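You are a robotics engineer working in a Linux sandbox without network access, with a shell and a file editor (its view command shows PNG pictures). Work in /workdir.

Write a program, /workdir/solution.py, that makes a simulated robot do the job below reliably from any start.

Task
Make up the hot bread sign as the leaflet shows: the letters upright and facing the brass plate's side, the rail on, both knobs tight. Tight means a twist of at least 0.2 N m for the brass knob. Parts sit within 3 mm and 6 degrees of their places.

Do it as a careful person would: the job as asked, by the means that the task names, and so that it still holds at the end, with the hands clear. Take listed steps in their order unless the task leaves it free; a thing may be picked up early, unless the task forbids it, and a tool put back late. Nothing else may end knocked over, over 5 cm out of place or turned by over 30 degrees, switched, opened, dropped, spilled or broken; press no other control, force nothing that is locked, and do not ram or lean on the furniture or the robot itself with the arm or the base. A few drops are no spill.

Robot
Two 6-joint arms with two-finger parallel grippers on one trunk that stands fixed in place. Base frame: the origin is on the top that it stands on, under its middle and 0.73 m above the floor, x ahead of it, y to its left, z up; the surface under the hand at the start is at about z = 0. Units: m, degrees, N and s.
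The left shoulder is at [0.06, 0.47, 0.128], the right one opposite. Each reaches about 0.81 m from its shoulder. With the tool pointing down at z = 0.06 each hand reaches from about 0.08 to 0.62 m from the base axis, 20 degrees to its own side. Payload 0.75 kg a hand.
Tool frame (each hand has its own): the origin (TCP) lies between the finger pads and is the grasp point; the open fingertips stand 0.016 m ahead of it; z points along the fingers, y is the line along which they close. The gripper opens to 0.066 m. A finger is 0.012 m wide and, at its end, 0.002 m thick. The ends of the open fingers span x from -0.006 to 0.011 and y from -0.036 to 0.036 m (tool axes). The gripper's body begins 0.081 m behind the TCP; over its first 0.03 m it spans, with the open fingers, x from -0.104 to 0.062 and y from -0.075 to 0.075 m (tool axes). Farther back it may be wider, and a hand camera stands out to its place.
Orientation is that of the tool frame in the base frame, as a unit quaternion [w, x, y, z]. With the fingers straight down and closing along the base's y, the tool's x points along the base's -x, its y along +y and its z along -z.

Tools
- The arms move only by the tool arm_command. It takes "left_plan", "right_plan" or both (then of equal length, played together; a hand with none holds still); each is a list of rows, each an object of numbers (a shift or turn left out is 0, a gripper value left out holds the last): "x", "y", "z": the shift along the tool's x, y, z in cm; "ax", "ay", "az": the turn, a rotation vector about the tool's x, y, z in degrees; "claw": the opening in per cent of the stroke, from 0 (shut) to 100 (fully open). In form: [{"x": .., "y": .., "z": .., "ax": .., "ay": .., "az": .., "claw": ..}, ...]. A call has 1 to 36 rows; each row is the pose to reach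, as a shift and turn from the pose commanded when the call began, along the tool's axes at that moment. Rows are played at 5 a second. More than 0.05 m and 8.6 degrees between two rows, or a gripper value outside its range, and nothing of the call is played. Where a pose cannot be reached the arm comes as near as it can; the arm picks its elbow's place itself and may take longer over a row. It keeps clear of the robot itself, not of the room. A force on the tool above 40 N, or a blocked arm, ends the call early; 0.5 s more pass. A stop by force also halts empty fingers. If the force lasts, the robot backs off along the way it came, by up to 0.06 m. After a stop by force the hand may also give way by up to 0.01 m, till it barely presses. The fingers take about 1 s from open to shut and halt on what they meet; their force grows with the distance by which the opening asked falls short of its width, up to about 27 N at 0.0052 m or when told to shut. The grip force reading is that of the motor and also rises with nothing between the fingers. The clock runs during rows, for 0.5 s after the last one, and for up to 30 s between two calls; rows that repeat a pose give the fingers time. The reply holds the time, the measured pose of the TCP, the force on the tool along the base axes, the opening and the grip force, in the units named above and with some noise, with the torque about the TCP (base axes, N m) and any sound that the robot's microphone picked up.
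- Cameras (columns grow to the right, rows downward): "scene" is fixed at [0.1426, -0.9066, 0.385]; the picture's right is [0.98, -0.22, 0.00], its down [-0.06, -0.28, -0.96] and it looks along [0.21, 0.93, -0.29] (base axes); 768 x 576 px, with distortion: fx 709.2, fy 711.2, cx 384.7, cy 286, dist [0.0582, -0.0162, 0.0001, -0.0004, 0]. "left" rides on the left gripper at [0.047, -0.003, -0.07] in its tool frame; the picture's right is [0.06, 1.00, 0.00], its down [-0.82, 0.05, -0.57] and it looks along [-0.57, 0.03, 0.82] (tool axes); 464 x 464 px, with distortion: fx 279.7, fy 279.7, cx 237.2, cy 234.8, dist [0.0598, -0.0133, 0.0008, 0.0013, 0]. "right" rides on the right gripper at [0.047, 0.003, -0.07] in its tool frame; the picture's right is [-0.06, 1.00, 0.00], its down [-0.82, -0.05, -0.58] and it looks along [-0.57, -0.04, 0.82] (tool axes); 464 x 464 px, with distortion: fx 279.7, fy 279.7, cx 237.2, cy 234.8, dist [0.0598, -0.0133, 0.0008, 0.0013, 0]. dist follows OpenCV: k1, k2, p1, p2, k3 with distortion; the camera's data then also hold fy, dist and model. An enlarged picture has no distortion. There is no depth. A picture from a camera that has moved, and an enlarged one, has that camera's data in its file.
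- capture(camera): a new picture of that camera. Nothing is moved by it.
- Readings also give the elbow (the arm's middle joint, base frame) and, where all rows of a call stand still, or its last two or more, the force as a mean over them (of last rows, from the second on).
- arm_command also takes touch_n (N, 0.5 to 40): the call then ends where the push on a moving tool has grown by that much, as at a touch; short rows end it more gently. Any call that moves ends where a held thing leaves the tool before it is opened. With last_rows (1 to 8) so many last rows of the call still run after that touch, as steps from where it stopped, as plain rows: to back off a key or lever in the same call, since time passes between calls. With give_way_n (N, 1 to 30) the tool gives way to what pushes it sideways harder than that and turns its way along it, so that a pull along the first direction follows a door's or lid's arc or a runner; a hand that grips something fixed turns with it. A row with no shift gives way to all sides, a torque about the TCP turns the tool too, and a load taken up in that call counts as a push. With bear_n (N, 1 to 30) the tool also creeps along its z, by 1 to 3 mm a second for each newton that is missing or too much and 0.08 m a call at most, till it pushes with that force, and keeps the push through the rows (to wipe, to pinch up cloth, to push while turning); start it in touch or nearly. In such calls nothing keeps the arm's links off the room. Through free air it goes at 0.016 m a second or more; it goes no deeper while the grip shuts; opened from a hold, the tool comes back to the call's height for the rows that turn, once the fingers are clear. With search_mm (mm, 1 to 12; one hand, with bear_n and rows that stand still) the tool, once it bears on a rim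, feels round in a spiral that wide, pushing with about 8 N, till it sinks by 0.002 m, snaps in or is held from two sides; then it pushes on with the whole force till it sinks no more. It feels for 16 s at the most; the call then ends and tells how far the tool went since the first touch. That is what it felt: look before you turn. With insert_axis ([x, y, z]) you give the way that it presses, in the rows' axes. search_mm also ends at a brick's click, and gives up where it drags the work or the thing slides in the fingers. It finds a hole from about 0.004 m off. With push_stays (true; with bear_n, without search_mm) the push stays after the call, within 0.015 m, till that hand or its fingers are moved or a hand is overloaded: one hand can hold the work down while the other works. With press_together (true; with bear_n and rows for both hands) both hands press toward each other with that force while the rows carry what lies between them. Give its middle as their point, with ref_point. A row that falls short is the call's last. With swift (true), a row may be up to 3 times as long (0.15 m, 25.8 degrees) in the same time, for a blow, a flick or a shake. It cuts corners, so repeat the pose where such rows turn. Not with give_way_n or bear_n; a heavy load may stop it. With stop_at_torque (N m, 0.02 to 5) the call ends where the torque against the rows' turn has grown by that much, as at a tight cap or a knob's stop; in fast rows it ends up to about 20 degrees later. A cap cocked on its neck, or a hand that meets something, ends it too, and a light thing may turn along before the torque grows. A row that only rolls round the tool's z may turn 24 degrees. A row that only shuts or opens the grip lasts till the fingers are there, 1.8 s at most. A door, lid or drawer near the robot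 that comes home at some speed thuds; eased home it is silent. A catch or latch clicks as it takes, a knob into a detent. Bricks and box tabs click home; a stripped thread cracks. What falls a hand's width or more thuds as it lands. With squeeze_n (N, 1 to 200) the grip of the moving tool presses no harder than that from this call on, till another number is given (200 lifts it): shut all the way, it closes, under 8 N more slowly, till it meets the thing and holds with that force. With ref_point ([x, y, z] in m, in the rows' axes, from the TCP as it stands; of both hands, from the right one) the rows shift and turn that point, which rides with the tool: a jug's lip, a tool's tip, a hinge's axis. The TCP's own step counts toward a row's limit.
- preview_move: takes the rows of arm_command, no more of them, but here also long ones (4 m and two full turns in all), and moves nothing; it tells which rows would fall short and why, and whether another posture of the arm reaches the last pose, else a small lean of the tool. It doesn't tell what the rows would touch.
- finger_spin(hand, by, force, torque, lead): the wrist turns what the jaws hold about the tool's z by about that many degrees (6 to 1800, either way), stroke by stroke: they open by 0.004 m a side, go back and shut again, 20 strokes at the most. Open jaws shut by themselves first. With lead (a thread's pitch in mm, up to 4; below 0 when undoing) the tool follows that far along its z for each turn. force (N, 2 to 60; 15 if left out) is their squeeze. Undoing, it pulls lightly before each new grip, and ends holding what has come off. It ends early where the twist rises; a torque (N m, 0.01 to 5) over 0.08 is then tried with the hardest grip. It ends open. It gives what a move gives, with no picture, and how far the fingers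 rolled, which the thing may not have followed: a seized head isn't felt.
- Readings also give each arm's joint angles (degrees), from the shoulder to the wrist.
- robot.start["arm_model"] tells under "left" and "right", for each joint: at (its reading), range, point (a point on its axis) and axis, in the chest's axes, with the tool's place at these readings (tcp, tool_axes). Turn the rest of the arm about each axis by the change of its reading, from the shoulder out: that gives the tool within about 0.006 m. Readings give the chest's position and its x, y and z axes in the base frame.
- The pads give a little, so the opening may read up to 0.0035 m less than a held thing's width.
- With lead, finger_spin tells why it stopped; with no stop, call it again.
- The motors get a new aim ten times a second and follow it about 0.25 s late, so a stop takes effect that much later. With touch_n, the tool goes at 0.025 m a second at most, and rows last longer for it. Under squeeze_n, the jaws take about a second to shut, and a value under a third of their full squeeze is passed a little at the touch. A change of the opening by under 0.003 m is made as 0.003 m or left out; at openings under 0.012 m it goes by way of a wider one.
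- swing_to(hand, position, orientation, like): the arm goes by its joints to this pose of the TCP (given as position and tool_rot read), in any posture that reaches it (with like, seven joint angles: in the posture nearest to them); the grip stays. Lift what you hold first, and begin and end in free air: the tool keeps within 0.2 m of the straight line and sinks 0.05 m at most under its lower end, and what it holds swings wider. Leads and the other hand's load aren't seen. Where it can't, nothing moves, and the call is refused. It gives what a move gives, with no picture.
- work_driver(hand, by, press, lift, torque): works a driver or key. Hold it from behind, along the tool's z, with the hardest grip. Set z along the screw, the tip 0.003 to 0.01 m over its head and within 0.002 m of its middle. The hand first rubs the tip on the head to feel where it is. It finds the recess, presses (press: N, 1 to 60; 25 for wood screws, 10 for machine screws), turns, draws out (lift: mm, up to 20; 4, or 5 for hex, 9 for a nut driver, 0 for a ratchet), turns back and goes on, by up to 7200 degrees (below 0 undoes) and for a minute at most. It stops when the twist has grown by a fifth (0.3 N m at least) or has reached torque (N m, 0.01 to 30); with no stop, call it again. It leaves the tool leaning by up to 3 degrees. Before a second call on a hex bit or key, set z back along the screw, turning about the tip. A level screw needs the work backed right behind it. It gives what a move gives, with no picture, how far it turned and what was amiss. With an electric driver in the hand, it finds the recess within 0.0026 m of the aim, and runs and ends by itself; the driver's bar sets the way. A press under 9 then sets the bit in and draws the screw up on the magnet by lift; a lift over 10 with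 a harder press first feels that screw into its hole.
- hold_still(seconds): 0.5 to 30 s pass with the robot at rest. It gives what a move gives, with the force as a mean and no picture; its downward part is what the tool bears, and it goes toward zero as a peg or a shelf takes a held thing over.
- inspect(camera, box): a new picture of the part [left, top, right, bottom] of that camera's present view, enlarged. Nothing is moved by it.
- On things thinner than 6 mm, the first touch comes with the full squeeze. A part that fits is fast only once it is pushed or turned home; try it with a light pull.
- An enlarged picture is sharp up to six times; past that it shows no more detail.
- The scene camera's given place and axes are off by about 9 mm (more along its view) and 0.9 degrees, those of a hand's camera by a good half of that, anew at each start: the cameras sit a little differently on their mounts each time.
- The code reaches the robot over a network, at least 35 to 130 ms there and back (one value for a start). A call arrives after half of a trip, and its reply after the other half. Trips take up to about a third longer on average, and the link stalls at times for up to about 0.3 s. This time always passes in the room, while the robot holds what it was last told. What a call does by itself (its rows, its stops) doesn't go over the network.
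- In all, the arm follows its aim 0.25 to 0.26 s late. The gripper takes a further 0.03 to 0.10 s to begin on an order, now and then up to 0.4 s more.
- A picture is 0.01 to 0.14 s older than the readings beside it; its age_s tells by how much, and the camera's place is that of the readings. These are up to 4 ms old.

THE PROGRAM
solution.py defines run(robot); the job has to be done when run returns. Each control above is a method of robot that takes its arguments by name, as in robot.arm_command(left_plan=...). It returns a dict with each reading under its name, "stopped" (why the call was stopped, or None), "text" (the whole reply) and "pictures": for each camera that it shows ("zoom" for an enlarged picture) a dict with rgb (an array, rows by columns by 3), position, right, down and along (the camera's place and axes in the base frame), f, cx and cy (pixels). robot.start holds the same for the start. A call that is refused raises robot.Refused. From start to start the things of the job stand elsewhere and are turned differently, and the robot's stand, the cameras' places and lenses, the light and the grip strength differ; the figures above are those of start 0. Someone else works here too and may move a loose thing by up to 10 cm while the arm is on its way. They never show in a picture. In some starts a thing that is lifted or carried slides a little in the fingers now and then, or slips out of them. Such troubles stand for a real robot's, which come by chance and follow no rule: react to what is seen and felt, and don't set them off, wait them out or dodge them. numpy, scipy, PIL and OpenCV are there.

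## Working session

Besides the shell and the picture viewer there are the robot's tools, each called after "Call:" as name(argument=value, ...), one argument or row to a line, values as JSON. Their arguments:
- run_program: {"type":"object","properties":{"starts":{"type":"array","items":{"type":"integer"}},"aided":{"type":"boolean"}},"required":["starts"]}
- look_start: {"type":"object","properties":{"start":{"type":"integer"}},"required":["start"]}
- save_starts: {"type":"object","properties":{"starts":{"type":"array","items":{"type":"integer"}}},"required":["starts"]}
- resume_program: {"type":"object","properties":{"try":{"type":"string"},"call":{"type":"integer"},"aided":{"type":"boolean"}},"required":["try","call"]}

Start 0 reads:
t: 0.0
left_position: [0.3974, 0.6072, 0.2105]
left_tool_rot: [-0.017, -0.001, 1.0, -0.007]
left_force: [-0.7, -0.5, 0.0]
left_wrist_torque: [0.03, -0.06, -0.01]
left_width: 0.0661
left_grasp_force: 0.1
left_joint angles: [-22.1, 2.4, 0.0, 90.5, -0.1, 89.3, -22.0]
left_elbow: [0.1267, 0.4969, 0.425]
right_position: [0.3308, -0.3661, 0.311]
right_tool_rot: [-0.005, -0.001, 1.0, -0.001]
right_force: [-1.0, 0.1, -0.2]
right_wrist_torque: [0.01, -0.01, 0.0]
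right_width: 0.0661
right_grasp_force: 0.0
right_joint angles: [20.9, -10.9, 0.0, 86.0, 0.1, 105.5, 20.9]
right_elbow: [0.062, -0.4692, 0.4341]
chest position: [-0.0001, 0.0001, 0.128]
chest axes: [[1.0, 0.0004, 0.0], [-0.0004, 1.0, 0.0], [0.0, 0.0, 1.0]]
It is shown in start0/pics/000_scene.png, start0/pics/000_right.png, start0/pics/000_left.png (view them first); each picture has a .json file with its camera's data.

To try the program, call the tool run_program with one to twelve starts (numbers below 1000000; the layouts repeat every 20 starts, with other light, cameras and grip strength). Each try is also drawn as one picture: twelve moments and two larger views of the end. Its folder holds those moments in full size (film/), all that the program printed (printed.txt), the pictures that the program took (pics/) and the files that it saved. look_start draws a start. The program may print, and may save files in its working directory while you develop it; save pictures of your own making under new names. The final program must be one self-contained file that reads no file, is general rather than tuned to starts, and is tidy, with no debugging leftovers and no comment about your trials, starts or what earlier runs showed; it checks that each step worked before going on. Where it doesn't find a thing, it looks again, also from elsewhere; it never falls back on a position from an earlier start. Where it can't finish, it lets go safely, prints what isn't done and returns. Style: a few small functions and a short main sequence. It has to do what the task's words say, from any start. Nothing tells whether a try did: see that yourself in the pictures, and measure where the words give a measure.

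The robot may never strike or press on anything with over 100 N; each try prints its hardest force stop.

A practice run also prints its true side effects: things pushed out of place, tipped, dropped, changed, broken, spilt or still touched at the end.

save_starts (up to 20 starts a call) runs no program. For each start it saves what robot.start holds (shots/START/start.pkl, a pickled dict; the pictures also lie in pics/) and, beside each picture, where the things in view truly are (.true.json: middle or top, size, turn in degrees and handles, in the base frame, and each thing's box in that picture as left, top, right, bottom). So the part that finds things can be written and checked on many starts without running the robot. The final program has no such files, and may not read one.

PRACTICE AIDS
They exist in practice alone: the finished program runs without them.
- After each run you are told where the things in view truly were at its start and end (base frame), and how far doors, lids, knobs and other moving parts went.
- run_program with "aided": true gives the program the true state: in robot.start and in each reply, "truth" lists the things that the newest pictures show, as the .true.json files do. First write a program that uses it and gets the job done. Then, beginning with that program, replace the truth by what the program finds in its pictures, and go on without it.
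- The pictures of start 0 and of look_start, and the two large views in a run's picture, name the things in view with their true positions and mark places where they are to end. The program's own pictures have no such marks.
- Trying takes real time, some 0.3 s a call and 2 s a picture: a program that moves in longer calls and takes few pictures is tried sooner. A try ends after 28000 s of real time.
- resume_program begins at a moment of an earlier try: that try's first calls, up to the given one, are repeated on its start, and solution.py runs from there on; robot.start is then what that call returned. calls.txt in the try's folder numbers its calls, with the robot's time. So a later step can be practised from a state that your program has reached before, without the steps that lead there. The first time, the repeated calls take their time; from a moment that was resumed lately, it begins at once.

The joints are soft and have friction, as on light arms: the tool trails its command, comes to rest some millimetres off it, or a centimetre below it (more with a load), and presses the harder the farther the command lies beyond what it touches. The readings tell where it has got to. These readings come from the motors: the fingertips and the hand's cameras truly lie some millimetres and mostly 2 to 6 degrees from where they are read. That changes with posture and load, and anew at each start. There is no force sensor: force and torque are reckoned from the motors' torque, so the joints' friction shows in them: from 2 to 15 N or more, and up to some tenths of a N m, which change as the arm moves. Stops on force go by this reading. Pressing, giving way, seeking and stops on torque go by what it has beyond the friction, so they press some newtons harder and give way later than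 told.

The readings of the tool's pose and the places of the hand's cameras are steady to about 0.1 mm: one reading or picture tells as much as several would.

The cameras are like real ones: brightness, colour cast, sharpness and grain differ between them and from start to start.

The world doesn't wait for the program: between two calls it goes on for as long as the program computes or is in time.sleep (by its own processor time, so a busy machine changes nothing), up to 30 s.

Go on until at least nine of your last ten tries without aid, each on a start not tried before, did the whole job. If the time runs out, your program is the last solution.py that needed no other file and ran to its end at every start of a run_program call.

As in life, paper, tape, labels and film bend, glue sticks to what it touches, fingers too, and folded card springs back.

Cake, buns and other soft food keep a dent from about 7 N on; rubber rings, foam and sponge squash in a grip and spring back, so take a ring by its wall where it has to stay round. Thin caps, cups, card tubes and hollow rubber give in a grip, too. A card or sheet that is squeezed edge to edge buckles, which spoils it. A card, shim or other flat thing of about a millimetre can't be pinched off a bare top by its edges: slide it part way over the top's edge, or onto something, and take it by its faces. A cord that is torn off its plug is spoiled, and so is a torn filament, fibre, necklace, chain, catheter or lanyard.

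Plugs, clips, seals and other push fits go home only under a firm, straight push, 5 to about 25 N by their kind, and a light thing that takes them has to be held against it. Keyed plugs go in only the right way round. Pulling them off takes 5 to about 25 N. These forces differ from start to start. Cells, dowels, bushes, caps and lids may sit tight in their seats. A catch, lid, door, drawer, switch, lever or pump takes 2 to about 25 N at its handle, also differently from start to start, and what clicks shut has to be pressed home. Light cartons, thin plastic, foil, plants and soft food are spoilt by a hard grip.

```bash
cd /workdir; ls -laR . | head -50; cat start0/pics/*.json; nproc; free -g; python3 -c "import cv2, scipy, numpy; print(cv2.__version__, scipy.__version__, numpy.__version__)"
```

```text
.:
total 16
drwxr-xr-x  4 agent agent 4096 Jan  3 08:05 .
drwxr-xr-x 22 root  root  4096 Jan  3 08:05 ..
drwxr-xr-x  2 agent agent 4096 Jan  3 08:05 pics
drwxr-xr-x  3 agent agent 4096 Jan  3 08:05 start0

./pics:
total 8
drwxr-xr-x 2 agent agent 4096 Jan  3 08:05 .
drwxr-xr-x 4 agent agent 4096 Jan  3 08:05 ..

./start0:
total 12
drwxr-xr-x 3 agent agent 4096 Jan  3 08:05 .
drwxr-xr-x 4 agent agent 4096 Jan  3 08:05 ..
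drwxr-xr-x 2 agent agent 4096 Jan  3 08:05 pics

./start0/pics:
total 1124
drwxr-xr-x 2 agent agent   4096 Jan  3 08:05 .
drwxr-xr-x 3 agent agent   4096 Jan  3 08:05 ..
-rw-r--r-- 1 agent agent    273 Jan  1  1970 000_left.json
-rw-r--r-- 1 agent agent 264998 Jan  1  1970 000_left.png
-rw-r--r-- 1 agent agent    278 Jan  1  1970 000_right.json
-rw-r--r-- 1 agent agent 254643 Jan  1  1970 000_right.png
-rw-r--r-- 1 agent agent    276 Jan  1  1970 000_scene.json
-rw-r--r-- 1 agent agent 602311 Jan  1  1970 000_scene.png
{"position": [0.3532, 0.605, 0.2813], "right": [-0.0622, 0.998, -0.0114], "down": [0.836, 0.0584, 0.5455], "along": [0.5451, 0.0244, -0.838], "f": 279.7, "cx": 237.2, "cy": 234.8, "fy": 279.7, "dist": [0.0598, -0.0133, 0.0008, 0.0013, 0], "model": "radial", "age_s": 0.035}{"position": [0.2833, -0.3628, 0.3799], "right": [0.0581, 0.9983, -0.0025], "down": [0.8222, -0.0463, 0.5672], "along": [0.5662, -0.035, -0.8235], "f": 279.7, "cx": 237.2, "cy": 234.8, "fy": 279.7, "dist": [0.0598, -0.0133, 0.0008, 0.0013, 0], "model": "radial", "age_s": 0.045}{"position": [0.1426, -0.9066, 0.385], "right": [0.976, -0.2176, 0.0], "down": [-0.0633, -0.2841, -0.9567], "along": [0.2082, 0.9338, -0.2911], "f": 709.2, "cx": 384.7, "cy": 286.0, "fy": 711.2, "dist": [0.0582, -0.0162, 0.0001, -0.0004, 0], "model": "radial", "age_s": 0.068}2
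               total        used        free      shared  buff/cache   available
Mem:               3           0           3           0           0           3
Swap:              0           0           0
4.12.0 1.16.1 2.3.5
```

View /workdir/start0/pics/000_scene.png

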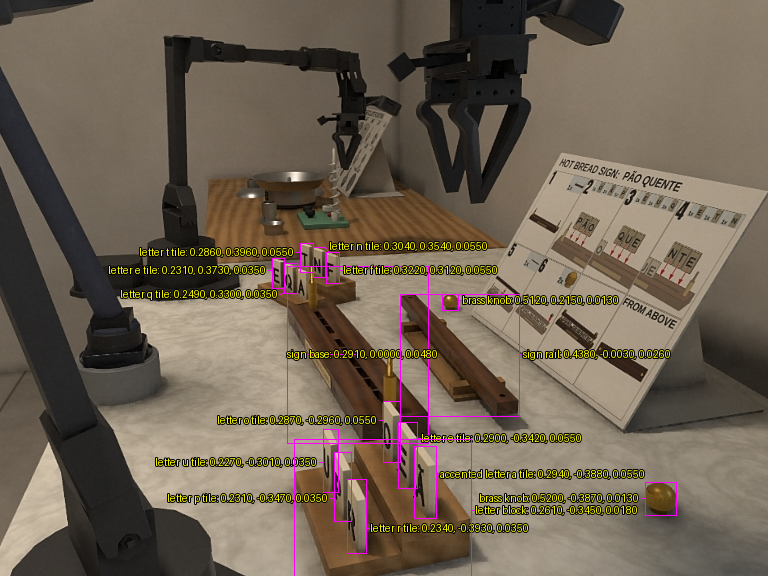

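View /workdir/start0/pics/000_right.png

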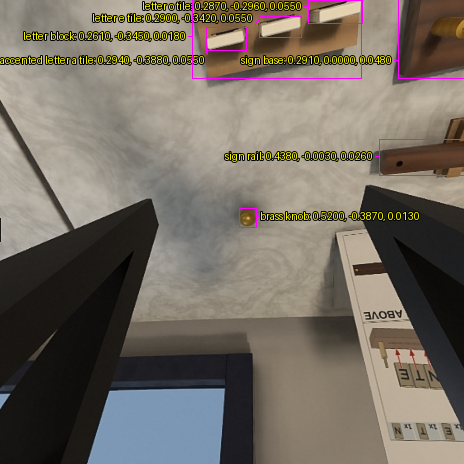

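View /workdir/start0/pics/000_left.png

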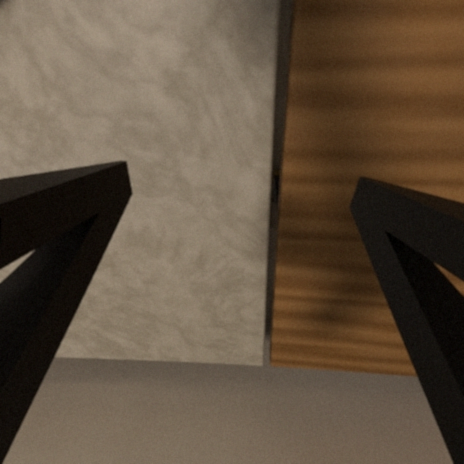

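Call:
save_starts(
  starts=[0,1,2,3,4,5,6,7,8,9,10,11,12,13,14,15,16,17,18,19],
)

```text
shots/0: start.pkl, pics/000_scene.true.json, pics/000_right.true.json, pics/000_left.true.json
shots/1: start.pkl, pics/000_scene.true.json, pics/000_right.true.json, pics/000_left.true.json
shots/2: start.pkl, pics/000_scene.true.json, pics/000_right.true.json, pics/000_left.true.json
shots/3: start.pkl, pics/000_scene.true.json, pics/000_right.true.json, pics/000_left.true.json
shots/4: start.pkl, pics/000_scene.true.json, pics/000_right.true.json, pics/000_left.true.json
shots/5: start.pkl, pics/000_scene.true.json, pics/000_right.true.json, pics/000_left.true.json
shots/6: start.pkl, pics/000_scene.true.json, pics/000_right.true.json, pics/000_left.true.json
shots/7: start.pkl, pics/000_scene.true.json, pics/000_right.true.json, pics/000_left.true.json
shots/8: start.pkl, pics/000_scene.true.json, pics/000_right.true.json, pics/000_left.true.json
shots/9: start.pkl, pics/000_scene.true.json, pics/000_right.true.json, pics/000_left.true.json
shots/10: start.pkl, pics/000_scene.true.json, pics/000_right.true.json, pics/000_left.true.json
shots/11: start.pkl, pics/000_scene.true.json, pics/000_right.true.json, pics/000_left.true.json
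shots/12: start.pkl, pics/000_scene.true.json, pics/000_right.true.json, pics/000_left.true.json
shots/13: start.pkl, pics/000_scene.true.json, pics/000_right.true.json, pics/000_left.true.json
shots/14: start.pkl, pics/000_scene.true.json, pics/000_right.true.json, pics/000_left.true.json
shots/15: start.pkl, pics/000_scene.true.json, pics/000_right.true.json, pics/000_left.true.json
shots/16: start.pkl, pics/000_scene.true.json, pics/000_right.true.json, pics/000_left.true.json
shots/17: start.pkl, pics/000_scene.true.json, pics/000_right.true.json, pics/000_left.true.json
shots/18: start.pkl, pics/000_scene.true.json, pics/000_right.true.json, pics/000_left.true.json
shots/19: start.pkl, pics/000_scene.true.json, pics/000_right.true.json, pics/000_left.true.json
```

Call:
look_start(
  start=1,
)

```text
t: 0.0
left_position: [0.3703, 0.6602, 0.209]
left_tool_rot: [-0.016, 0.0, 1.0, -0.009]
left_force: [-0.9, -0.2, -0.5]
left_wrist_torque: [0.04, -0.05, -0.05]
left_width: 0.066
left_grasp_force: 0.1
left_joint angles: [-31.4, 2.4, 0.0, 90.8, -0.1, 88.9, -31.4]
left_elbow: [0.121, 0.5072, 0.4251]
right_position: [0.3054, -0.18, 0.2767]
right_tool_rot: [-0.004, 0.0, 1.0, -0.006]
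right_force: [0.3, -0.4, -0.2]
right_wrist_torque: [0.02, -0.02, 0.04]
right_width: 0.066
right_grasp_force: 0.1
right_joint angles: [49.8, 5.4, 0.0, 73.9, -0.1, 101.4, 49.8]
right_elbow: [0.1171, -0.403, 0.4212]
chest position: [-0.0001, 0.0, 0.128]
chest axes: [[1.0, 0.0, 0.0], [0.0, 1.0, 0.0], [0.0, 0.0, 1.0]]
pictures: runs/002_start1/pics/000_scene.png, runs/002_start1/pics/000_right.png, runs/002_start1/pics/000_left.png
```

```bash
cd /workdir; cat shots/0/pics/000_scene.true.json; echo; python3 -c "
import pickle
s=pickle.load(open('shots/0/start.pkl','rb'))
for k,v in s.items():
    if k=='pictures':
        for c,p in v.items(): print(c,{a:(b if a!='rgb' else b.shape) for a,b in p.items()})
    else: print(k,v)
"; ls shots/0/pics
```

```text
{"time_s": 0.0, "things": [{"name": "sign base", "centre": [0.291, 0.0, 0.048], "size": [0.424, 0.076, 0.096], "yaw": -84.0, "tilt": 0, "foot_top_z": [0.0, 0.097], "box": [287, 266, 428, 443]}, {"name": "letter e tile", "centre": [0.231, 0.373, 0.035], "size": [0.032, 0.009, 0.058], "yaw": -67.0, "tilt": 0, "foot_top_z": [0.006, 0.064], "box": [272, 258, 284, 288]}, {"name": "letter q tile", "centre": [0.249, 0.33, 0.035], "size": [0.032, 0.009, 0.058], "yaw": -67.0, "tilt": 0, "foot_top_z": [0.006, 0.064], "box": [284, 263, 297, 293]}, {"name": "letter t tile", "centre": [0.286, 0.396, 0.055], "size": [0.032, 0.009, 0.058], "yaw": -67.0, "tilt": 0, "foot_top_z": [0.026, 0.084], "box": [300, 243, 313, 272]}, {"name": "letter n tile", "centre": [0.304, 0.354, 0.055], "size": [0.032, 0.009, 0.058], "yaw": -67.0, "tilt": 0, "foot_top_z": [0.026, 0.084], "box": [313, 247, 325, 277]}, {"name": "letter u tile", "centre": [0.227, -0.301, 0.035], "size": [0.032, 0.009, 0.058], "yaw": -85.0, "tilt": 0, "foot_top_z": [0.006, 0.064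], "box": [323, 429, 338, 492]}, {"name": "letter p tile", "centre": [0.231, -0.347, 0.035], "size": [0.032, 0.009, 0.058], "yaw": -85.0, "tilt": 0, "foot_top_z": [0.006, 0.064], "box": [334, 452, 351, 521]}, {"name": "letter o tile", "centre": [0.287, -0.296, 0.055], "size": [0.032, 0.009, 0.058], "yaw": -85.0, "tilt": 0, "foot_top_z": [0.026, 0.084], "box": [383, 401, 400, 462]}, {"name": "letter e tile", "centre": [0.29, -0.342, 0.055], "size": [0.032, 0.009, 0.058], "yaw": -85.0, "tilt": 0, "foot_top_z": [0.026, 0.084], "box": [398, 422, 417, 488]}, {"name": "accented letter a tile", "centre": [0.294, -0.388, 0.055], "size": [0.032, 0.009, 0.058], "yaw": -85.0, "tilt": 0, "foot_top_z": [0.026, 0.084], "box": [414, 446, 436, 518]}, {"name": "sign rail", "centre": [0.438, -0.003, 0.026], "size": [0.416, 0.026, 0.016], "yaw": -89.0, "tilt": 0, "foot_top_z": [0.018, 0.034], "box": [400, 294, 519, 416]}, {"name": "brass knob", "centre": [0.512, 0.215, 0.013], "size": [0.026, 0.026, 0.026], "yaw": -165.0, "tilt": 0, "foot_top_z": [0.0, 0.026], "box": [442, 294, 458, 310]}, {"name": "brass knob", "centre": [0.52, -0.387, 0.013], "size": [0.026, 0.026, 0.026], "yaw": -123.0, "tilt": 0, "foot_top_z": [0.0, 0.026], "box": [645, 482, 676, 515]}, {"name": "letter r tile", "centre": [0.234, -0.393, 0.035], "size": [0.032, 0.009, 0.058], "yaw": -85.0, "tilt": 0, "foot_top_z": [0.006, 0.064], "box": [347, 479, 366, 553]}, {"name": "letter block", "centre": [0.261, -0.345, 0.018], "size": [0.148, 0.12, 0.036], "yaw": -85.0, "tilt": 0, "foot_top_z": [0.0, 0.036], "box": [294, 439, 471, 578]}, {"name": "letter f tile", "centre": [0.322, 0.312, 0.055], "size": [0.032, 0.009, 0.058], "yaw": -67.0, "tilt": 0, "foot_top_z": [0.026, 0.084], "box": [326, 252, 339, 283]}]}
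stopped None
text t: 0.0
left_position: [0.3974, 0.6072, 0.2105]
left_tool_rot: [-0.017, -0.001, 1.0, -0.007]
left_force: [-0.7, -0.5, 0.0]
left_wrist_torque: [0.03, -0.06, -0.01]
left_width: 0.0661
left_grasp_force: 0.1
left_joint angles: [-22.1, 2.4, 0.0, 90.5, -0.1, 89.3, -22.0]
left_elbow: [0.1267, 0.4969, 0.425]
right_position: [0.3308, -0.3661, 0.311]
right_tool_rot: [-0.005, -0.001, 1.0, -0.001]
right_force: [-1.0, 0.1, -0.2]
right_wrist_torque: [0.01, -0.01, 0.0]
right_width: 0.0661
right_grasp_force: 0.0
right_joint angles: [20.9, -10.9, 0.0, 86.0, 0.1, 105.5, 20.9]
right_elbow: [0.062, -0.4692, 0.4341]
chest position: [-0.0001, 0.0001, 0.128]
chest axes: [[1.0, 0.0004, 0.0], [-0.0004, 1.0, 0.0], [0.0, 0.0, 1.0]]
t 0.0
left_position [0.3974, 0.6072, 0.2105]
left_tool_rot [-0.017, -0.001, 1.0, -0.007]
left_force [-0.7, -0.5, 0.0]
left_wrist_torque [0.03, -0.06, -0.01]
left_width 0.0661
left_grasp_force 0.1
left_joint angles [-22.1, 2.4, 0.0, 90.5, -0.1, 89.3, -22.0]
left_elbow [0.1267, 0.4969, 0.425]
right_position [0.3308, -0.3661, 0.311]
right_tool_rot [-0.005, -0.001, 1.0, -0.001]
right_force [-1.0, 0.1, -0.2]
right_wrist_torque [0.01, -0.01, 0.0]
right_width 0.0661
right_grasp_force 0.0
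right_joint angles [20.9, -10.9, 0.0, 86.0, 0.1, 105.5, 20.9]
right_elbow [0.062, -0.4692, 0.4341]
chest position [-0.0001, 0.0001, 0.128]
chest axes [[1.0, 0.0004, 0.0], [-0.0004, 1.0, 0.0], [0.0, 0.0, 1.0]]
scene {'position': array([ 0.1426, -0.9066,  0.385 ]), 'right': array([ 0.976 , -0.2176,  0.    ]), 'down': array([-0.0633, -0.2841, -0.9567]), 'along': array([ 0.2082,  0.9338, -0.2911]), 'f': 709.2, 'cx': 384.7, 'cy': 286.0, 'fy': 711.2, 'dist': array([ 0.0582, -0.0162,  0.0001, -0.0004,  0.    ]), 'model': 'radial', 'age_s': 0.068, 'rgb': (576, 768, 3)}
right {'position': array([ 0.2833, -0.3628,  0.3799]), 'right': array([ 0.0581,  0.9983, -0.0025]), 'down': array([ 0.8222, -0.0463,  0.5672]), 'along': array([ 0.5662, -0.035 , -0.8235]), 'f': 279.7, 'cx': 237.2, 'cy': 234.8, 'fy': 279.7, 'dist': array([ 0.0598, -0.0133,  0.0008,  0.0013,  0.    ]), 'model': 'radial', 'age_s': 0.045, 'rgb': (464, 464, 3)}
left {'position': array([0.3532, 0.605 , 0.2813]), 'right': array([-0.0622,  0.998 , -0.0114]), 'down': array([0.836 , 0.0584, 0.5455]), 'along': array([ 0.5451,  0.0244, -0.838 ]), 'f': 279.7, 'cx': 237.2, 'cy': 234.8, 'fy': 279.7, 'dist': array([ 0.0598, -0.0133,  0.0008,  0.0013,  0.    ]), 'model': 'radial', 'age_s': 0.035, 'rgb': (464, 464, 3)}
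arm_model {'left': {'at': [-22.06, 2.42, 0.0, 90.45, -0.05, 89.32, -22.05], 'range': [[-175.0, 175.0], [-104.0, 70.0], [0.0, 0.0], [2.0, 178.0], [-175.0, 175.0], [-105.0, 126.0], [-175.0, 175.0]], 'point': [[0.06, 0.47, -0.048], [0.06, 0.47, 0.0], [0.06, 0.47, 0.0], [0.1269, 0.4971, 0.2973], [0.312, 0.5721, 0.2872], [0.4046, 0.6096, 0.2822], [0.4008, 0.6082, 0.1775]], 'axis': [[0.0, 0.0, -1.0], [-0.3755, 0.9268, 0.0], [0.0, 0.0, 0.0], [-0.3755, 0.9268, 0.0], [-0.9256, -0.375, 0.0501], [-0.3755, 0.9268, 0.001], [0.0358, 0.0135, 0.9993]], 'slides': [False, False, False, False, False, False, False], 'tcp': [0.3975, 0.6069, 0.0826], 'tool_axes': [[-0.9994, -0.0007, 0.035], [-0.0012, 0.9999, -0.0134], [-0.035, -0.0135, -0.9993]]}, 'right': {'at': [20.9, -10.89, 0.0, 86.03, 0.11, 105.46, 20.85], 'range': [[-175.0, 175.0], [-104.0, 70.0], [0.0, 0.0], [2.0, 178.0], [-175.0, 175.0], [-105.0, 126.0], [-175.0, 175.0]], 'point': [[0.06, -0.47, -0.048], [0.06, -0.47, 0.0], [0.06, -0.47, 0.0], [0.0617, -0.4694, 0.3059], [0.2423, -0.4004, 0.3572], [0.3326, -0.3659, 0.3828], [0.3315, -0.3661, 0.2781]], 'axis': [[0.0, 0.0, 1.0], [-0.3567, 0.9342, 0.0], [0.0, 0.0, 0.0], [-0.3567, 0.9342, 0.0], [0.903, 0.3447, 0.2564], [-0.3571, 0.9341, 0.0019], [-0.0106, -0.002, -0.9999]], 'slides': [False, False, False, False, False, False, False], 'tcp': [0.3305, -0.3663, 0.1831], 'tool_axes': [[-1.0, -0.0005, 0.0098], [-0.0005, 1.0, -0.002], [-0.0098, -0.002, -1.0]]}}
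000_left.json
000_left.png
000_left.true.json
000_right.json
000_right.png
000_right.true.json
000_scene.json
000_scene.png
000_scene.true.json
```

View /workdir/runs/002_start1/pics/000_scene.png

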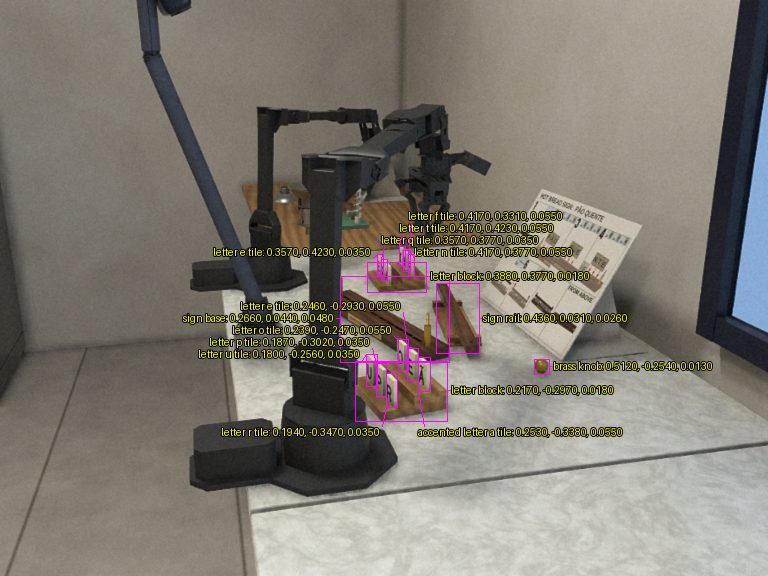

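View /workdir/runs/002_start1/pics/000_right.png

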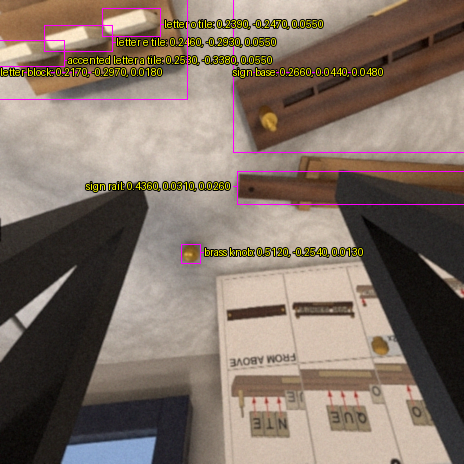

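```bash
cd /workdir; cat > survey.py <<'E'
import json,pickle,numpy as np,cv2
for s in range(20):
    st=pickle.load(open(f'shots/{s}/start.pkl','rb'))
    th={}
    for c in ['scene','left','right']:
        for t in json.load(open(f'shots/{s}/pics/000_{c}.true.json'))['things']:
            th[(t['name'],tuple(t['centre']))]=t
    print('START',s,'cam',st['pictures']['scene']['position'],st['pictures']['scene']['f'],st['pictures']['right']['f'],'L',st['left_position'],'R',st['right_position'], st['chest position'])
    print('   ',' | '.join(f"{k[0].replace('letter ','').replace(' tile','')} {k[1][0]:.3f},{k[1][1]:.3f},{k[1][2]:.3f} {t['yaw']:.0f}" for k,t in sorted(th.items())))
for k in range(0,20,4):
    ims=[cv2.imread(f'shots/{s}/pics/000_scene.png') for s in range(k,k+4)]
    cv2.imwrite(f'pics/m{k}.png',np.vstack([np.hstack(ims[:2]),np.hstack(ims[2:])]))
E
python3 survey.py
```

```text
START 0 cam [ 0.1426 -0.9066  0.385 ] 709.2 279.7 L [0.3974, 0.6072, 0.2105] R [0.3308, -0.3661, 0.311] [-0.0001, 0.0001, 0.128]
    accented a 0.294,-0.388,0.055 -85 | brass knob 0.512,0.215,0.013 -165 | brass knob 0.520,-0.387,0.013 -123 | block 0.261,-0.345,0.018 -85 | e 0.231,0.373,0.035 -67 | e 0.290,-0.342,0.055 -85 | f 0.322,0.312,0.055 -67 | n 0.304,0.354,0.055 -67 | o 0.287,-0.296,0.055 -85 | p 0.231,-0.347,0.035 -85 | q 0.249,0.330,0.035 -67 | r 0.234,-0.393,0.035 -85 | t 0.286,0.396,0.055 -67 | u 0.227,-0.301,0.035 -85 | sign base 0.291,0.000,0.048 -84 | sign rail 0.438,-0.003,0.026 -89
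START 1 cam [-0.0996 -1.5144  0.598 ] 762.0 279.7 L [0.3703, 0.6602, 0.209] R [0.3054, -0.18, 0.2767] [-0.0001, 0.0, 0.128]
    accented a 0.253,-0.338,0.055 -81 | brass knob 0.512,-0.254,0.013 -27 | block 0.217,-0.297,0.018 -81 | block 0.388,0.377,0.018 -90 | e 0.246,-0.293,0.055 -81 | e 0.357,0.423,0.035 -90 | f 0.417,0.331,0.055 -90 | n 0.417,0.377,0.055 -90 | o 0.239,-0.247,0.055 -81 | p 0.187,-0.302,0.035 -81 | q 0.357,0.377,0.035 -90 | r 0.194,-0.347,0.035 -81 | t 0.417,0.423,0.055 -90 | u 0.180,-0.256,0.035 -81 | sign base 0.266,0.044,0.048 -74 | sign rail 0.436,0.031,0.026 -99
START 2 cam [0.1035 0.3225 1.045 ] 446.4 279.7 L [0.3489, 0.0633, 0.2194] R [0.3318, -0.255, 0.2567] [0.0001, -0.0001, 0.1279]
    accented a 0.479,-0.353,0.055 -53 | brass knob 0.185,-0.422,0.013 96 | brass knob 0.497,0.157,0.013 89 | leaflet 0.647,0.063,0.133 -86 | block 0.428,-0.333,0.018 -53 | e 0.307,0.442,0.035 -79 | e 0.451,-0.316,0.055 -53 | n 0.375,0.408,0.055 -79 | o 0.424,-0.279,0.055 -53 | p 0.403,-0.351,0.035 -53 | q 0.316,0.397,0.035 -79 | t 0.366,0.453,0.055 -79 | u 0.376,-0.314,0.035 -53 | rail rest 0.417,0.070,0.009 -88 | sign base 0.250,0.021,0.048 73 | sign rail 0.417,0.070,0.026 -88
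START 3 cam [-0.5923  1.4407  0.8533] 762.0 279.7 L [0.3682, 0.1983, 0.2204] R [0.3365, -0.1101, 0.2194] [-0.0, -0.0, 0.1281]
    accented a 0.232,-0.261,0.055 -99 | brass knob 0.382,-0.205,0.013 154 | brass knob 0.401,0.536,0.013 -167 | leaflet 0.588,0.193,0.133 -81 | block 0.211,-0.211,0.018 -99 | e 0.238,0.479,0.035 -93 | e 0.240,-0.215,0.055 -99 | f 0.293,0.384,0.055 -93 | n 0.295,0.430,0.055 -93 | o 0.247,-0.170,0.055 -99 | p 0.181,-0.206,0.035 -99 | q 0.235,0.433,0.035 -93 | t 0.298,0.476,0.055 -93 | u 0.188,-0.160,0.035 -99 | sign base 0.232,0.102,0.048 -92 | sign rail 0.379,0.060,0.026 -80
START 4 cam [-0.5188 -1.4114  0.4441] 762.0 279.7 L [0.3514, 0.0472, 0.22] R [0.339, -0.293, 0.2694] [0.0, -0.0, 0.1281]
    accented a 0.348,-0.385,0.055 -58 | brass knob 0.498,-0.085,0.013 -80 | brass knob 0.540,-0.297,0.013 -136 | block 0.299,-0.362,0.018 -58 | e 0.285,0.371,0.035 -71 | e 0.324,-0.346,0.055 -58 | n 0.357,0.348,0.055 -71 | o 0.299,-0.307,0.055 -58 | p 0.273,-0.378,0.035 -58 | q 0.300,0.328,0.035 -71 | r 0.298,-0.417,0.035 -58 | t 0.342,0.391,0.055 -71 | u 0.248,-0.339,0.035 -58 | rail rest 0.421,0.022,0.009 -89 | sign base 0.232,-0.029,0.048 73 | sign rail 0.421,0.022,0.026 -89
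START 5 cam [0.0969 1.1985 0.5519] 762.0 279.7 L [0.3518, 0.0407, 0.2184] R [0.2868, -0.2074, 0.2827] [0.0, -0.0001, 0.128]
    accented a 0.389,-0.394,0.055 -88 | brass knob 0.177,-0.189,0.013 -74 | brass knob 0.463,0.296,0.013 24 | block 0.358,-0.349,0.018 -88 | e 0.307,0.395,0.035 -87 | e 0.387,-0.348,0.055 -88 | f 0.372,0.306,0.055 -87 | n 0.369,0.352,0.055 -87 | o 0.386,-0.302,0.055 -88 | p 0.327,-0.351,0.035 -88 | q 0.309,0.349,0.035 -87 | t 0.367,0.398,0.055 -87 | u 0.326,-0.305,0.035 -88 | rail rest 0.422,0.028,0.009 -86 | sign base 0.302,-0.020,0.048 -88 | sign rail 0.403,0.016,0.026 -95
START 6 cam [-0.3066  1.0798  0.5682] 762.0 279.7 L [0.29, 0.0153, 0.2188] R [0.3088, -0.3497, 0.3134] [-0.0001, 0.0001, 0.128]
    accented a 0.256,-0.446,0.055 -104 | brass knob 0.143,-0.003,0.013 -7 | brass knob 0.450,-0.362,0.013 -107 | block 0.239,-0.394,0.018 -104 | e 0.213,0.376,0.035 -74 | e 0.267,-0.402,0.055 -104 | n 0.283,0.349,0.055 -74 | o 0.278,-0.357,0.055 -104 | p 0.209,-0.387,0.035 -104 | q 0.226,0.332,0.035 -74 | r 0.198,-0.431,0.035 -104 | t 0.270,0.393,0.055 -74 | u 0.220,-0.342,0.035 -104 | rail rest 0.429,-0.025,0.009 -87 | sign base 0.331,-0.004,0.048 -91 | sign rail 0.429,-0.025,0.026 -87
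START 7 cam [-0.3367  0.7505  0.4659] 630.6 279.7 L [0.3369, 0.1111, 0.2206] R [0.3139, -0.1659, 0.2213] [-0.0002, 0.0002, 0.128]
    accented a 0.290,-0.277,0.055 -67 | brass knob 0.454,-0.234,0.013 153 | brass knob 0.516,0.432,0.013 16 | block 0.245,-0.246,0.018 -67 | e 0.223,0.487,0.035 -93 | e 0.272,-0.235,0.055 -67 | n 0.280,0.437,0.055 -93 | o 0.254,-0.193,0.055 -67 | p 0.217,-0.258,0.035 -67 | q 0.220,0.441,0.035 -93 | r 0.235,-0.301,0.035 -67 | t 0.283,0.483,0.055 -93 | u 0.199,-0.216,0.035 -67 | rail rest 0.311,0.100,0.009 -85 | sign base 0.191,0.096,0.048 -85 | sign rail 0.311,0.100,0.026 -85
START 8 cam [-0.135   0.8975  0.5226] 709.6 279.7 L [0.3627, 0.21, 0.2204] R [0.3195, -0.1527, 0.2204] [0.0, 0.0, 0.1279]
    accented a 0.290,-0.283,0.055 -70 | brass knob 0.470,0.432,0.013 132 | brass knob 0.475,-0.168,0.013 -105 | block 0.247,-0.250,0.018 -70 | e 0.262,0.520,0.035 -58 | e 0.274,-0.240,0.055 -70 | n 0.337,0.513,0.055 -58 | o 0.259,-0.197,0.055 -70 | p 0.218,-0.261,0.035 -70 | q 0.286,0.481,0.035 -58 | r 0.233,-0.304,0.035 -70 | t 0.313,0.552,0.055 -58 | u 0.202,-0.217,0.035 -70 | rail rest 0.376,0.112,0.009 -97 | sign base 0.237,0.119,0.048 -89 | sign rail 0.388,0.097,0.026 -78
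START 9 cam [ 0.1234 -0.8678  0.3827] 762.0 279.7 L [0.3954, 0.6124, 0.2064] R [0.3109, -0.2802, 0.2638] [-0.0001, 0.0001, 0.1279]
    accented a 0.428,-0.393,0.055 -85 | brass knob 0.107,0.297,0.013 139 | brass knob 0.400,-0.209,0.013 -95 | block 0.345,0.347,0.018 -118 | block 0.395,-0.350,0.018 -85 | e 0.340,0.402,0.035 -118 | e 0.424,-0.347,0.055 -85 | n 0.371,0.333,0.055 -118 | o 0.421,-0.301,0.055 -85 | p 0.365,-0.352,0.035 -85 | q 0.318,0.361,0.035 -118 | r 0.368,-0.398,0.035 -85 | t 0.392,0.373,0.055 -118 | u 0.361,-0.306,0.035 -85 | sign base 0.202,-0.068,0.048 -92 | sign rail 0.376,0.029,0.026 -67
START 10 cam [-0.3208 -0.6585  0.491 ] 762.0 279.7 L [0.3724, 0.657, 0.2059] R [0.3262, -0.2623, 0.2608] [0.0, -0.0, 0.1281]
    accented a 0.145,-0.315,0.055 -103 | brass knob 0.253,-0.330,0.013 149 | brass knob 0.368,0.380,0.013 -139 | block 0.126,-0.263,0.018 -103 | block 0.248,0.431,0.018 -106 | e 0.155,-0.270,0.055 -103 | e 0.231,0.483,0.035 -106 | n 0.276,0.423,0.055 -106 | o 0.165,-0.225,0.055 -103 | p 0.097,-0.256,0.035 -103 | q 0.219,0.439,0.035 -106 | r 0.086,-0.301,0.035 -103 | t 0.289,0.467,0.055 -106 | u 0.107,-0.211,0.035 -103 | sign base 0.210,0.089,0.048 85 | sign rail 0.415,0.058,0.013 -95
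START 11 cam [-0.6266 -0.6665  0.6908] 762.0 279.7 L [0.3643, 0.2071, 0.2206] R [0.3387, -0.1037, 0.2187] [-0.0001, -0.0, 0.1279]
    accented a 0.237,-0.258,0.055 -100 | brass knob 0.001,0.143,0.013 -117 | brass knob 0.357,-0.248,0.013 91 | leaflet 0.540,0.020,0.133 -96 | block 0.216,-0.207,0.018 -100 | e 0.215,0.541,0.035 -79 | e 0.245,-0.212,0.055 -100 | n 0.283,0.507,0.055 -79 | o 0.253,-0.167,0.055 -100 | p 0.186,-0.202,0.035 -100 | q 0.224,0.496,0.035 -79 | t 0.274,0.553,0.055 -79 | u 0.194,-0.157,0.035 -100 | rail rest 0.358,0.122,0.009 -86 | sign base 0.227,0.121,0.048 -87 | sign rail 0.351,0.103,0.026 94
START 12 cam [-0.2011  1.1139  0.6648] 762.0 279.7 L [0.2897, 0.007, 0.2181] R [0.2738, -0.2253, 0.3104] [0.0001, -0.0, 0.128]
    accented a 0.274,-0.408,0.055 -88 | brass knob 0.357,0.268,0.013 -25 | brass knob 0.495,-0.268,0.013 -13 | leaflet 0.532,0.034,0.133 -91 | block 0.243,-0.364,0.018 -88 | e 0.204,0.417,0.035 -74 | e 0.272,-0.362,0.055 -88 | n 0.274,0.390,0.055 -74 | o 0.270,-0.317,0.055 -88 | p 0.212,-0.365,0.035 -88 | q 0.217,0.373,0.035 -74 | t 0.262,0.434,0.055 -74 | u 0.210,-0.319,0.035 -88 | rail rest 0.380,0.020,0.009 -90 | sign base 0.276,-0.008,0.048 -89 | sign rail 0.172,-0.028,0.008 89
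START 13 cam [-0.0033 -1.1871  0.5147] 762.0 279.7 L [0.2861, 0.0497, 0.2686] R [0.3479, -0.3631, 0.2577] [0.0, 0.0001, 0.128]
    accented a 0.321,-0.393,0.055 -86 | brass knob 0.407,-0.187,0.013 -156 | brass knob 0.552,0.267,0.013 -41 | block 0.288,-0.349,0.018 -86 | e 0.243,0.362,0.035 -75 | e 0.318,-0.347,0.055 -86 | n 0.313,0.334,0.055 -75 | o 0.314,-0.301,0.055 -86 | p 0.258,-0.352,0.035 -86 | q 0.255,0.318,0.035 -75 | r 0.261,-0.397,0.035 -86 | t 0.301,0.378,0.055 -75 | u 0.254,-0.306,0.035 -86 | rail rest 0.455,0.000,0.009 -96 | sign base 0.271,-0.029,0.048 -96 | sign rail 0.478,-0.026,0.026 -91
START 14 cam [-0.4913  1.1643  0.4765] 762.0 279.7 L [0.3962, 0.6103, 0.2048] R [0.3496, -0.3907, 0.3016] [0.0, -0.0001, 0.1281]
    accented a 0.293,-0.456,0.055 -86 | brass knob 0.365,-0.111,0.013 -90 | brass knob 0.573,0.262,0.013 131 | block 0.260,-0.412,0.018 -86 | e 0.256,0.340,0.035 -55 | e 0.290,-0.410,0.055 -86 | f 0.358,0.299,0.055 -55 | n 0.332,0.337,0.055 -55 | o 0.286,-0.364,0.055 -86 | p 0.230,-0.414,0.035 -86 | q 0.283,0.302,0.035 -55 | r 0.233,-0.460,0.035 -86 | t 0.305,0.374,0.055 -55 | u 0.226,-0.369,0.035 -86 | sign base 0.293,-0.025,0.048 -90 | sign rail 0.509,0.044,0.008 -91
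START 15 cam [-0.0925  0.1918  1.1235] 516.1 279.7 L [0.3989, 0.6034, 0.2034] R [0.343, -0.4062, 0.2652] [-0.0001, -0.0, 0.1278]
    accented a 0.284,-0.385,0.055 -69 | brass knob 0.470,-0.346,0.013 -41 | brass knob 0.547,0.297,0.013 -4 | block 0.219,0.387,0.018 -105 | block 0.239,-0.353,0.018 -69 | e 0.202,0.439,0.035 -105 | e 0.267,-0.342,0.055 -69 | n 0.248,0.379,0.055 -105 | o 0.250,-0.300,0.055 -69 | p 0.211,-0.364,0.035 -69 | q 0.190,0.395,0.035 -105 | r 0.228,-0.407,0.035 -69 | t 0.260,0.423,0.055 -105 | u 0.194,-0.322,0.035 -69 | sign base 0.256,-0.005,0.048 -94 | sign rail 0.405,-0.036,0.026 -90
START 16 cam [-0.2032 -1.055   0.6105] 762.0 279.7 L [0.346, 0.0775, 0.2401] R [0.4028, -0.3103, 0.2452] [-0.0, 0.0001, 0.1278]
    accented a 0.293,-0.338,0.055 -104 | brass knob 0.185,0.370,0.013 18 | brass knob 0.574,-0.258,0.013 -48 | block 0.275,-0.287,0.018 -104 | e 0.304,-0.294,0.055 -104 | e 0.377,0.428,0.035 -77 | n 0.446,0.397,0.055 -77 | o 0.315,-0.249,0.055 -104 | p 0.246,-0.279,0.035 -104 | q 0.387,0.383,0.035 -77 | r 0.235,-0.324,0.035 -104 | t 0.435,0.442,0.055 -77 | u 0.257,-0.235,0.035 -104 | rail rest 0.419,0.039,0.009 -93 | sign base 0.215,0.050,0.048 72 | sign rail 0.419,0.039,0.026 -93
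START 17 cam [-0.1392  0.8708  0.4838] 661.6 279.7 L [0.2897, 0.0184, 0.2189] R [0.4316, -0.316, 0.221] [0.0001, 0.0002, 0.1279]
    accented a 0.224,-0.333,0.055 -78 | brass knob 0.513,0.404,0.013 160 | brass knob 0.522,-0.350,0.013 -44 | leaflet 0.585,0.078,0.133 -79 | block 0.186,-0.295,0.018 -78 | e 0.212,0.414,0.035 -105 | e 0.215,-0.288,0.055 -78 | n 0.259,0.355,0.055 -105 | o 0.205,-0.243,0.055 -78 | p 0.156,-0.301,0.035 -78 | q 0.201,0.370,0.035 -105 | t 0.270,0.399,0.055 -105 | u 0.146,-0.256,0.035 -78 | rail rest 0.392,0.076,0.009 -94 | sign base 0.203,0.032,0.048 -83 | sign rail 0.340,0.044,0.008 86
START 18 cam [-0.0048 -0.8427  0.4009] 762.0 279.7 L [0.3467, 0.0747, 0.2186] R [0.36, -0.3062, 0.2645] [0.0, 0.0, 0.128]
    accented a 0.335,-0.408,0.055 -124 | brass knob 0.394,-0.180,0.013 -7 | brass knob 0.538,0.304,0.013 4 | block 0.336,-0.353,0.018 -124 | e 0.295,0.387,0.035 -72 | e 0.360,-0.370,0.055 -124 | n 0.367,0.362,0.055 -72 | o 0.386,-0.331,0.055 -124 | p 0.311,-0.336,0.035 -124 | q 0.310,0.344,0.035 -72 | r 0.285,-0.374,0.035 -124 | t 0.352,0.406,0.055 -72 | u 0.336,-0.298,0.035 -124 | rail rest 0.380,0.020,0.009 -90 | sign base 0.273,-0.004,0.048 -85 | sign rail 0.158,-0.037,0.008 -91
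START 19 cam [-0.7607 -1.7603  1.0232] 762.0 279.7 L [0.2902, 0.0149, 0.2185] R [0.3041, -0.2881, 0.3324] [0.0, -0.0001, 0.1282]
    accented a 0.301,-0.393,0.055 -113 | brass knob 0.415,-0.288,0.013 -138 | brass knob 0.428,0.360,0.013 173 | block 0.293,-0.339,0.018 -113 | e 0.160,0.351,0.035 -62 | e 0.320,-0.351,0.055 -113 | n 0.235,0.339,0.055 -62 | o 0.338,-0.309,0.055 -113 | p 0.265,-0.327,0.035 -113 | q 0.182,0.310,0.035 -62 | r 0.246,-0.369,0.035 -113 | t 0.213,0.379,0.055 -62 | u 0.283,-0.285,0.035 -113 | rail rest 0.402,0.060,0.009 -94 | sign base 0.245,0.000,0.048 -79 | sign rail 0.464,0.093,0.008 -91
```

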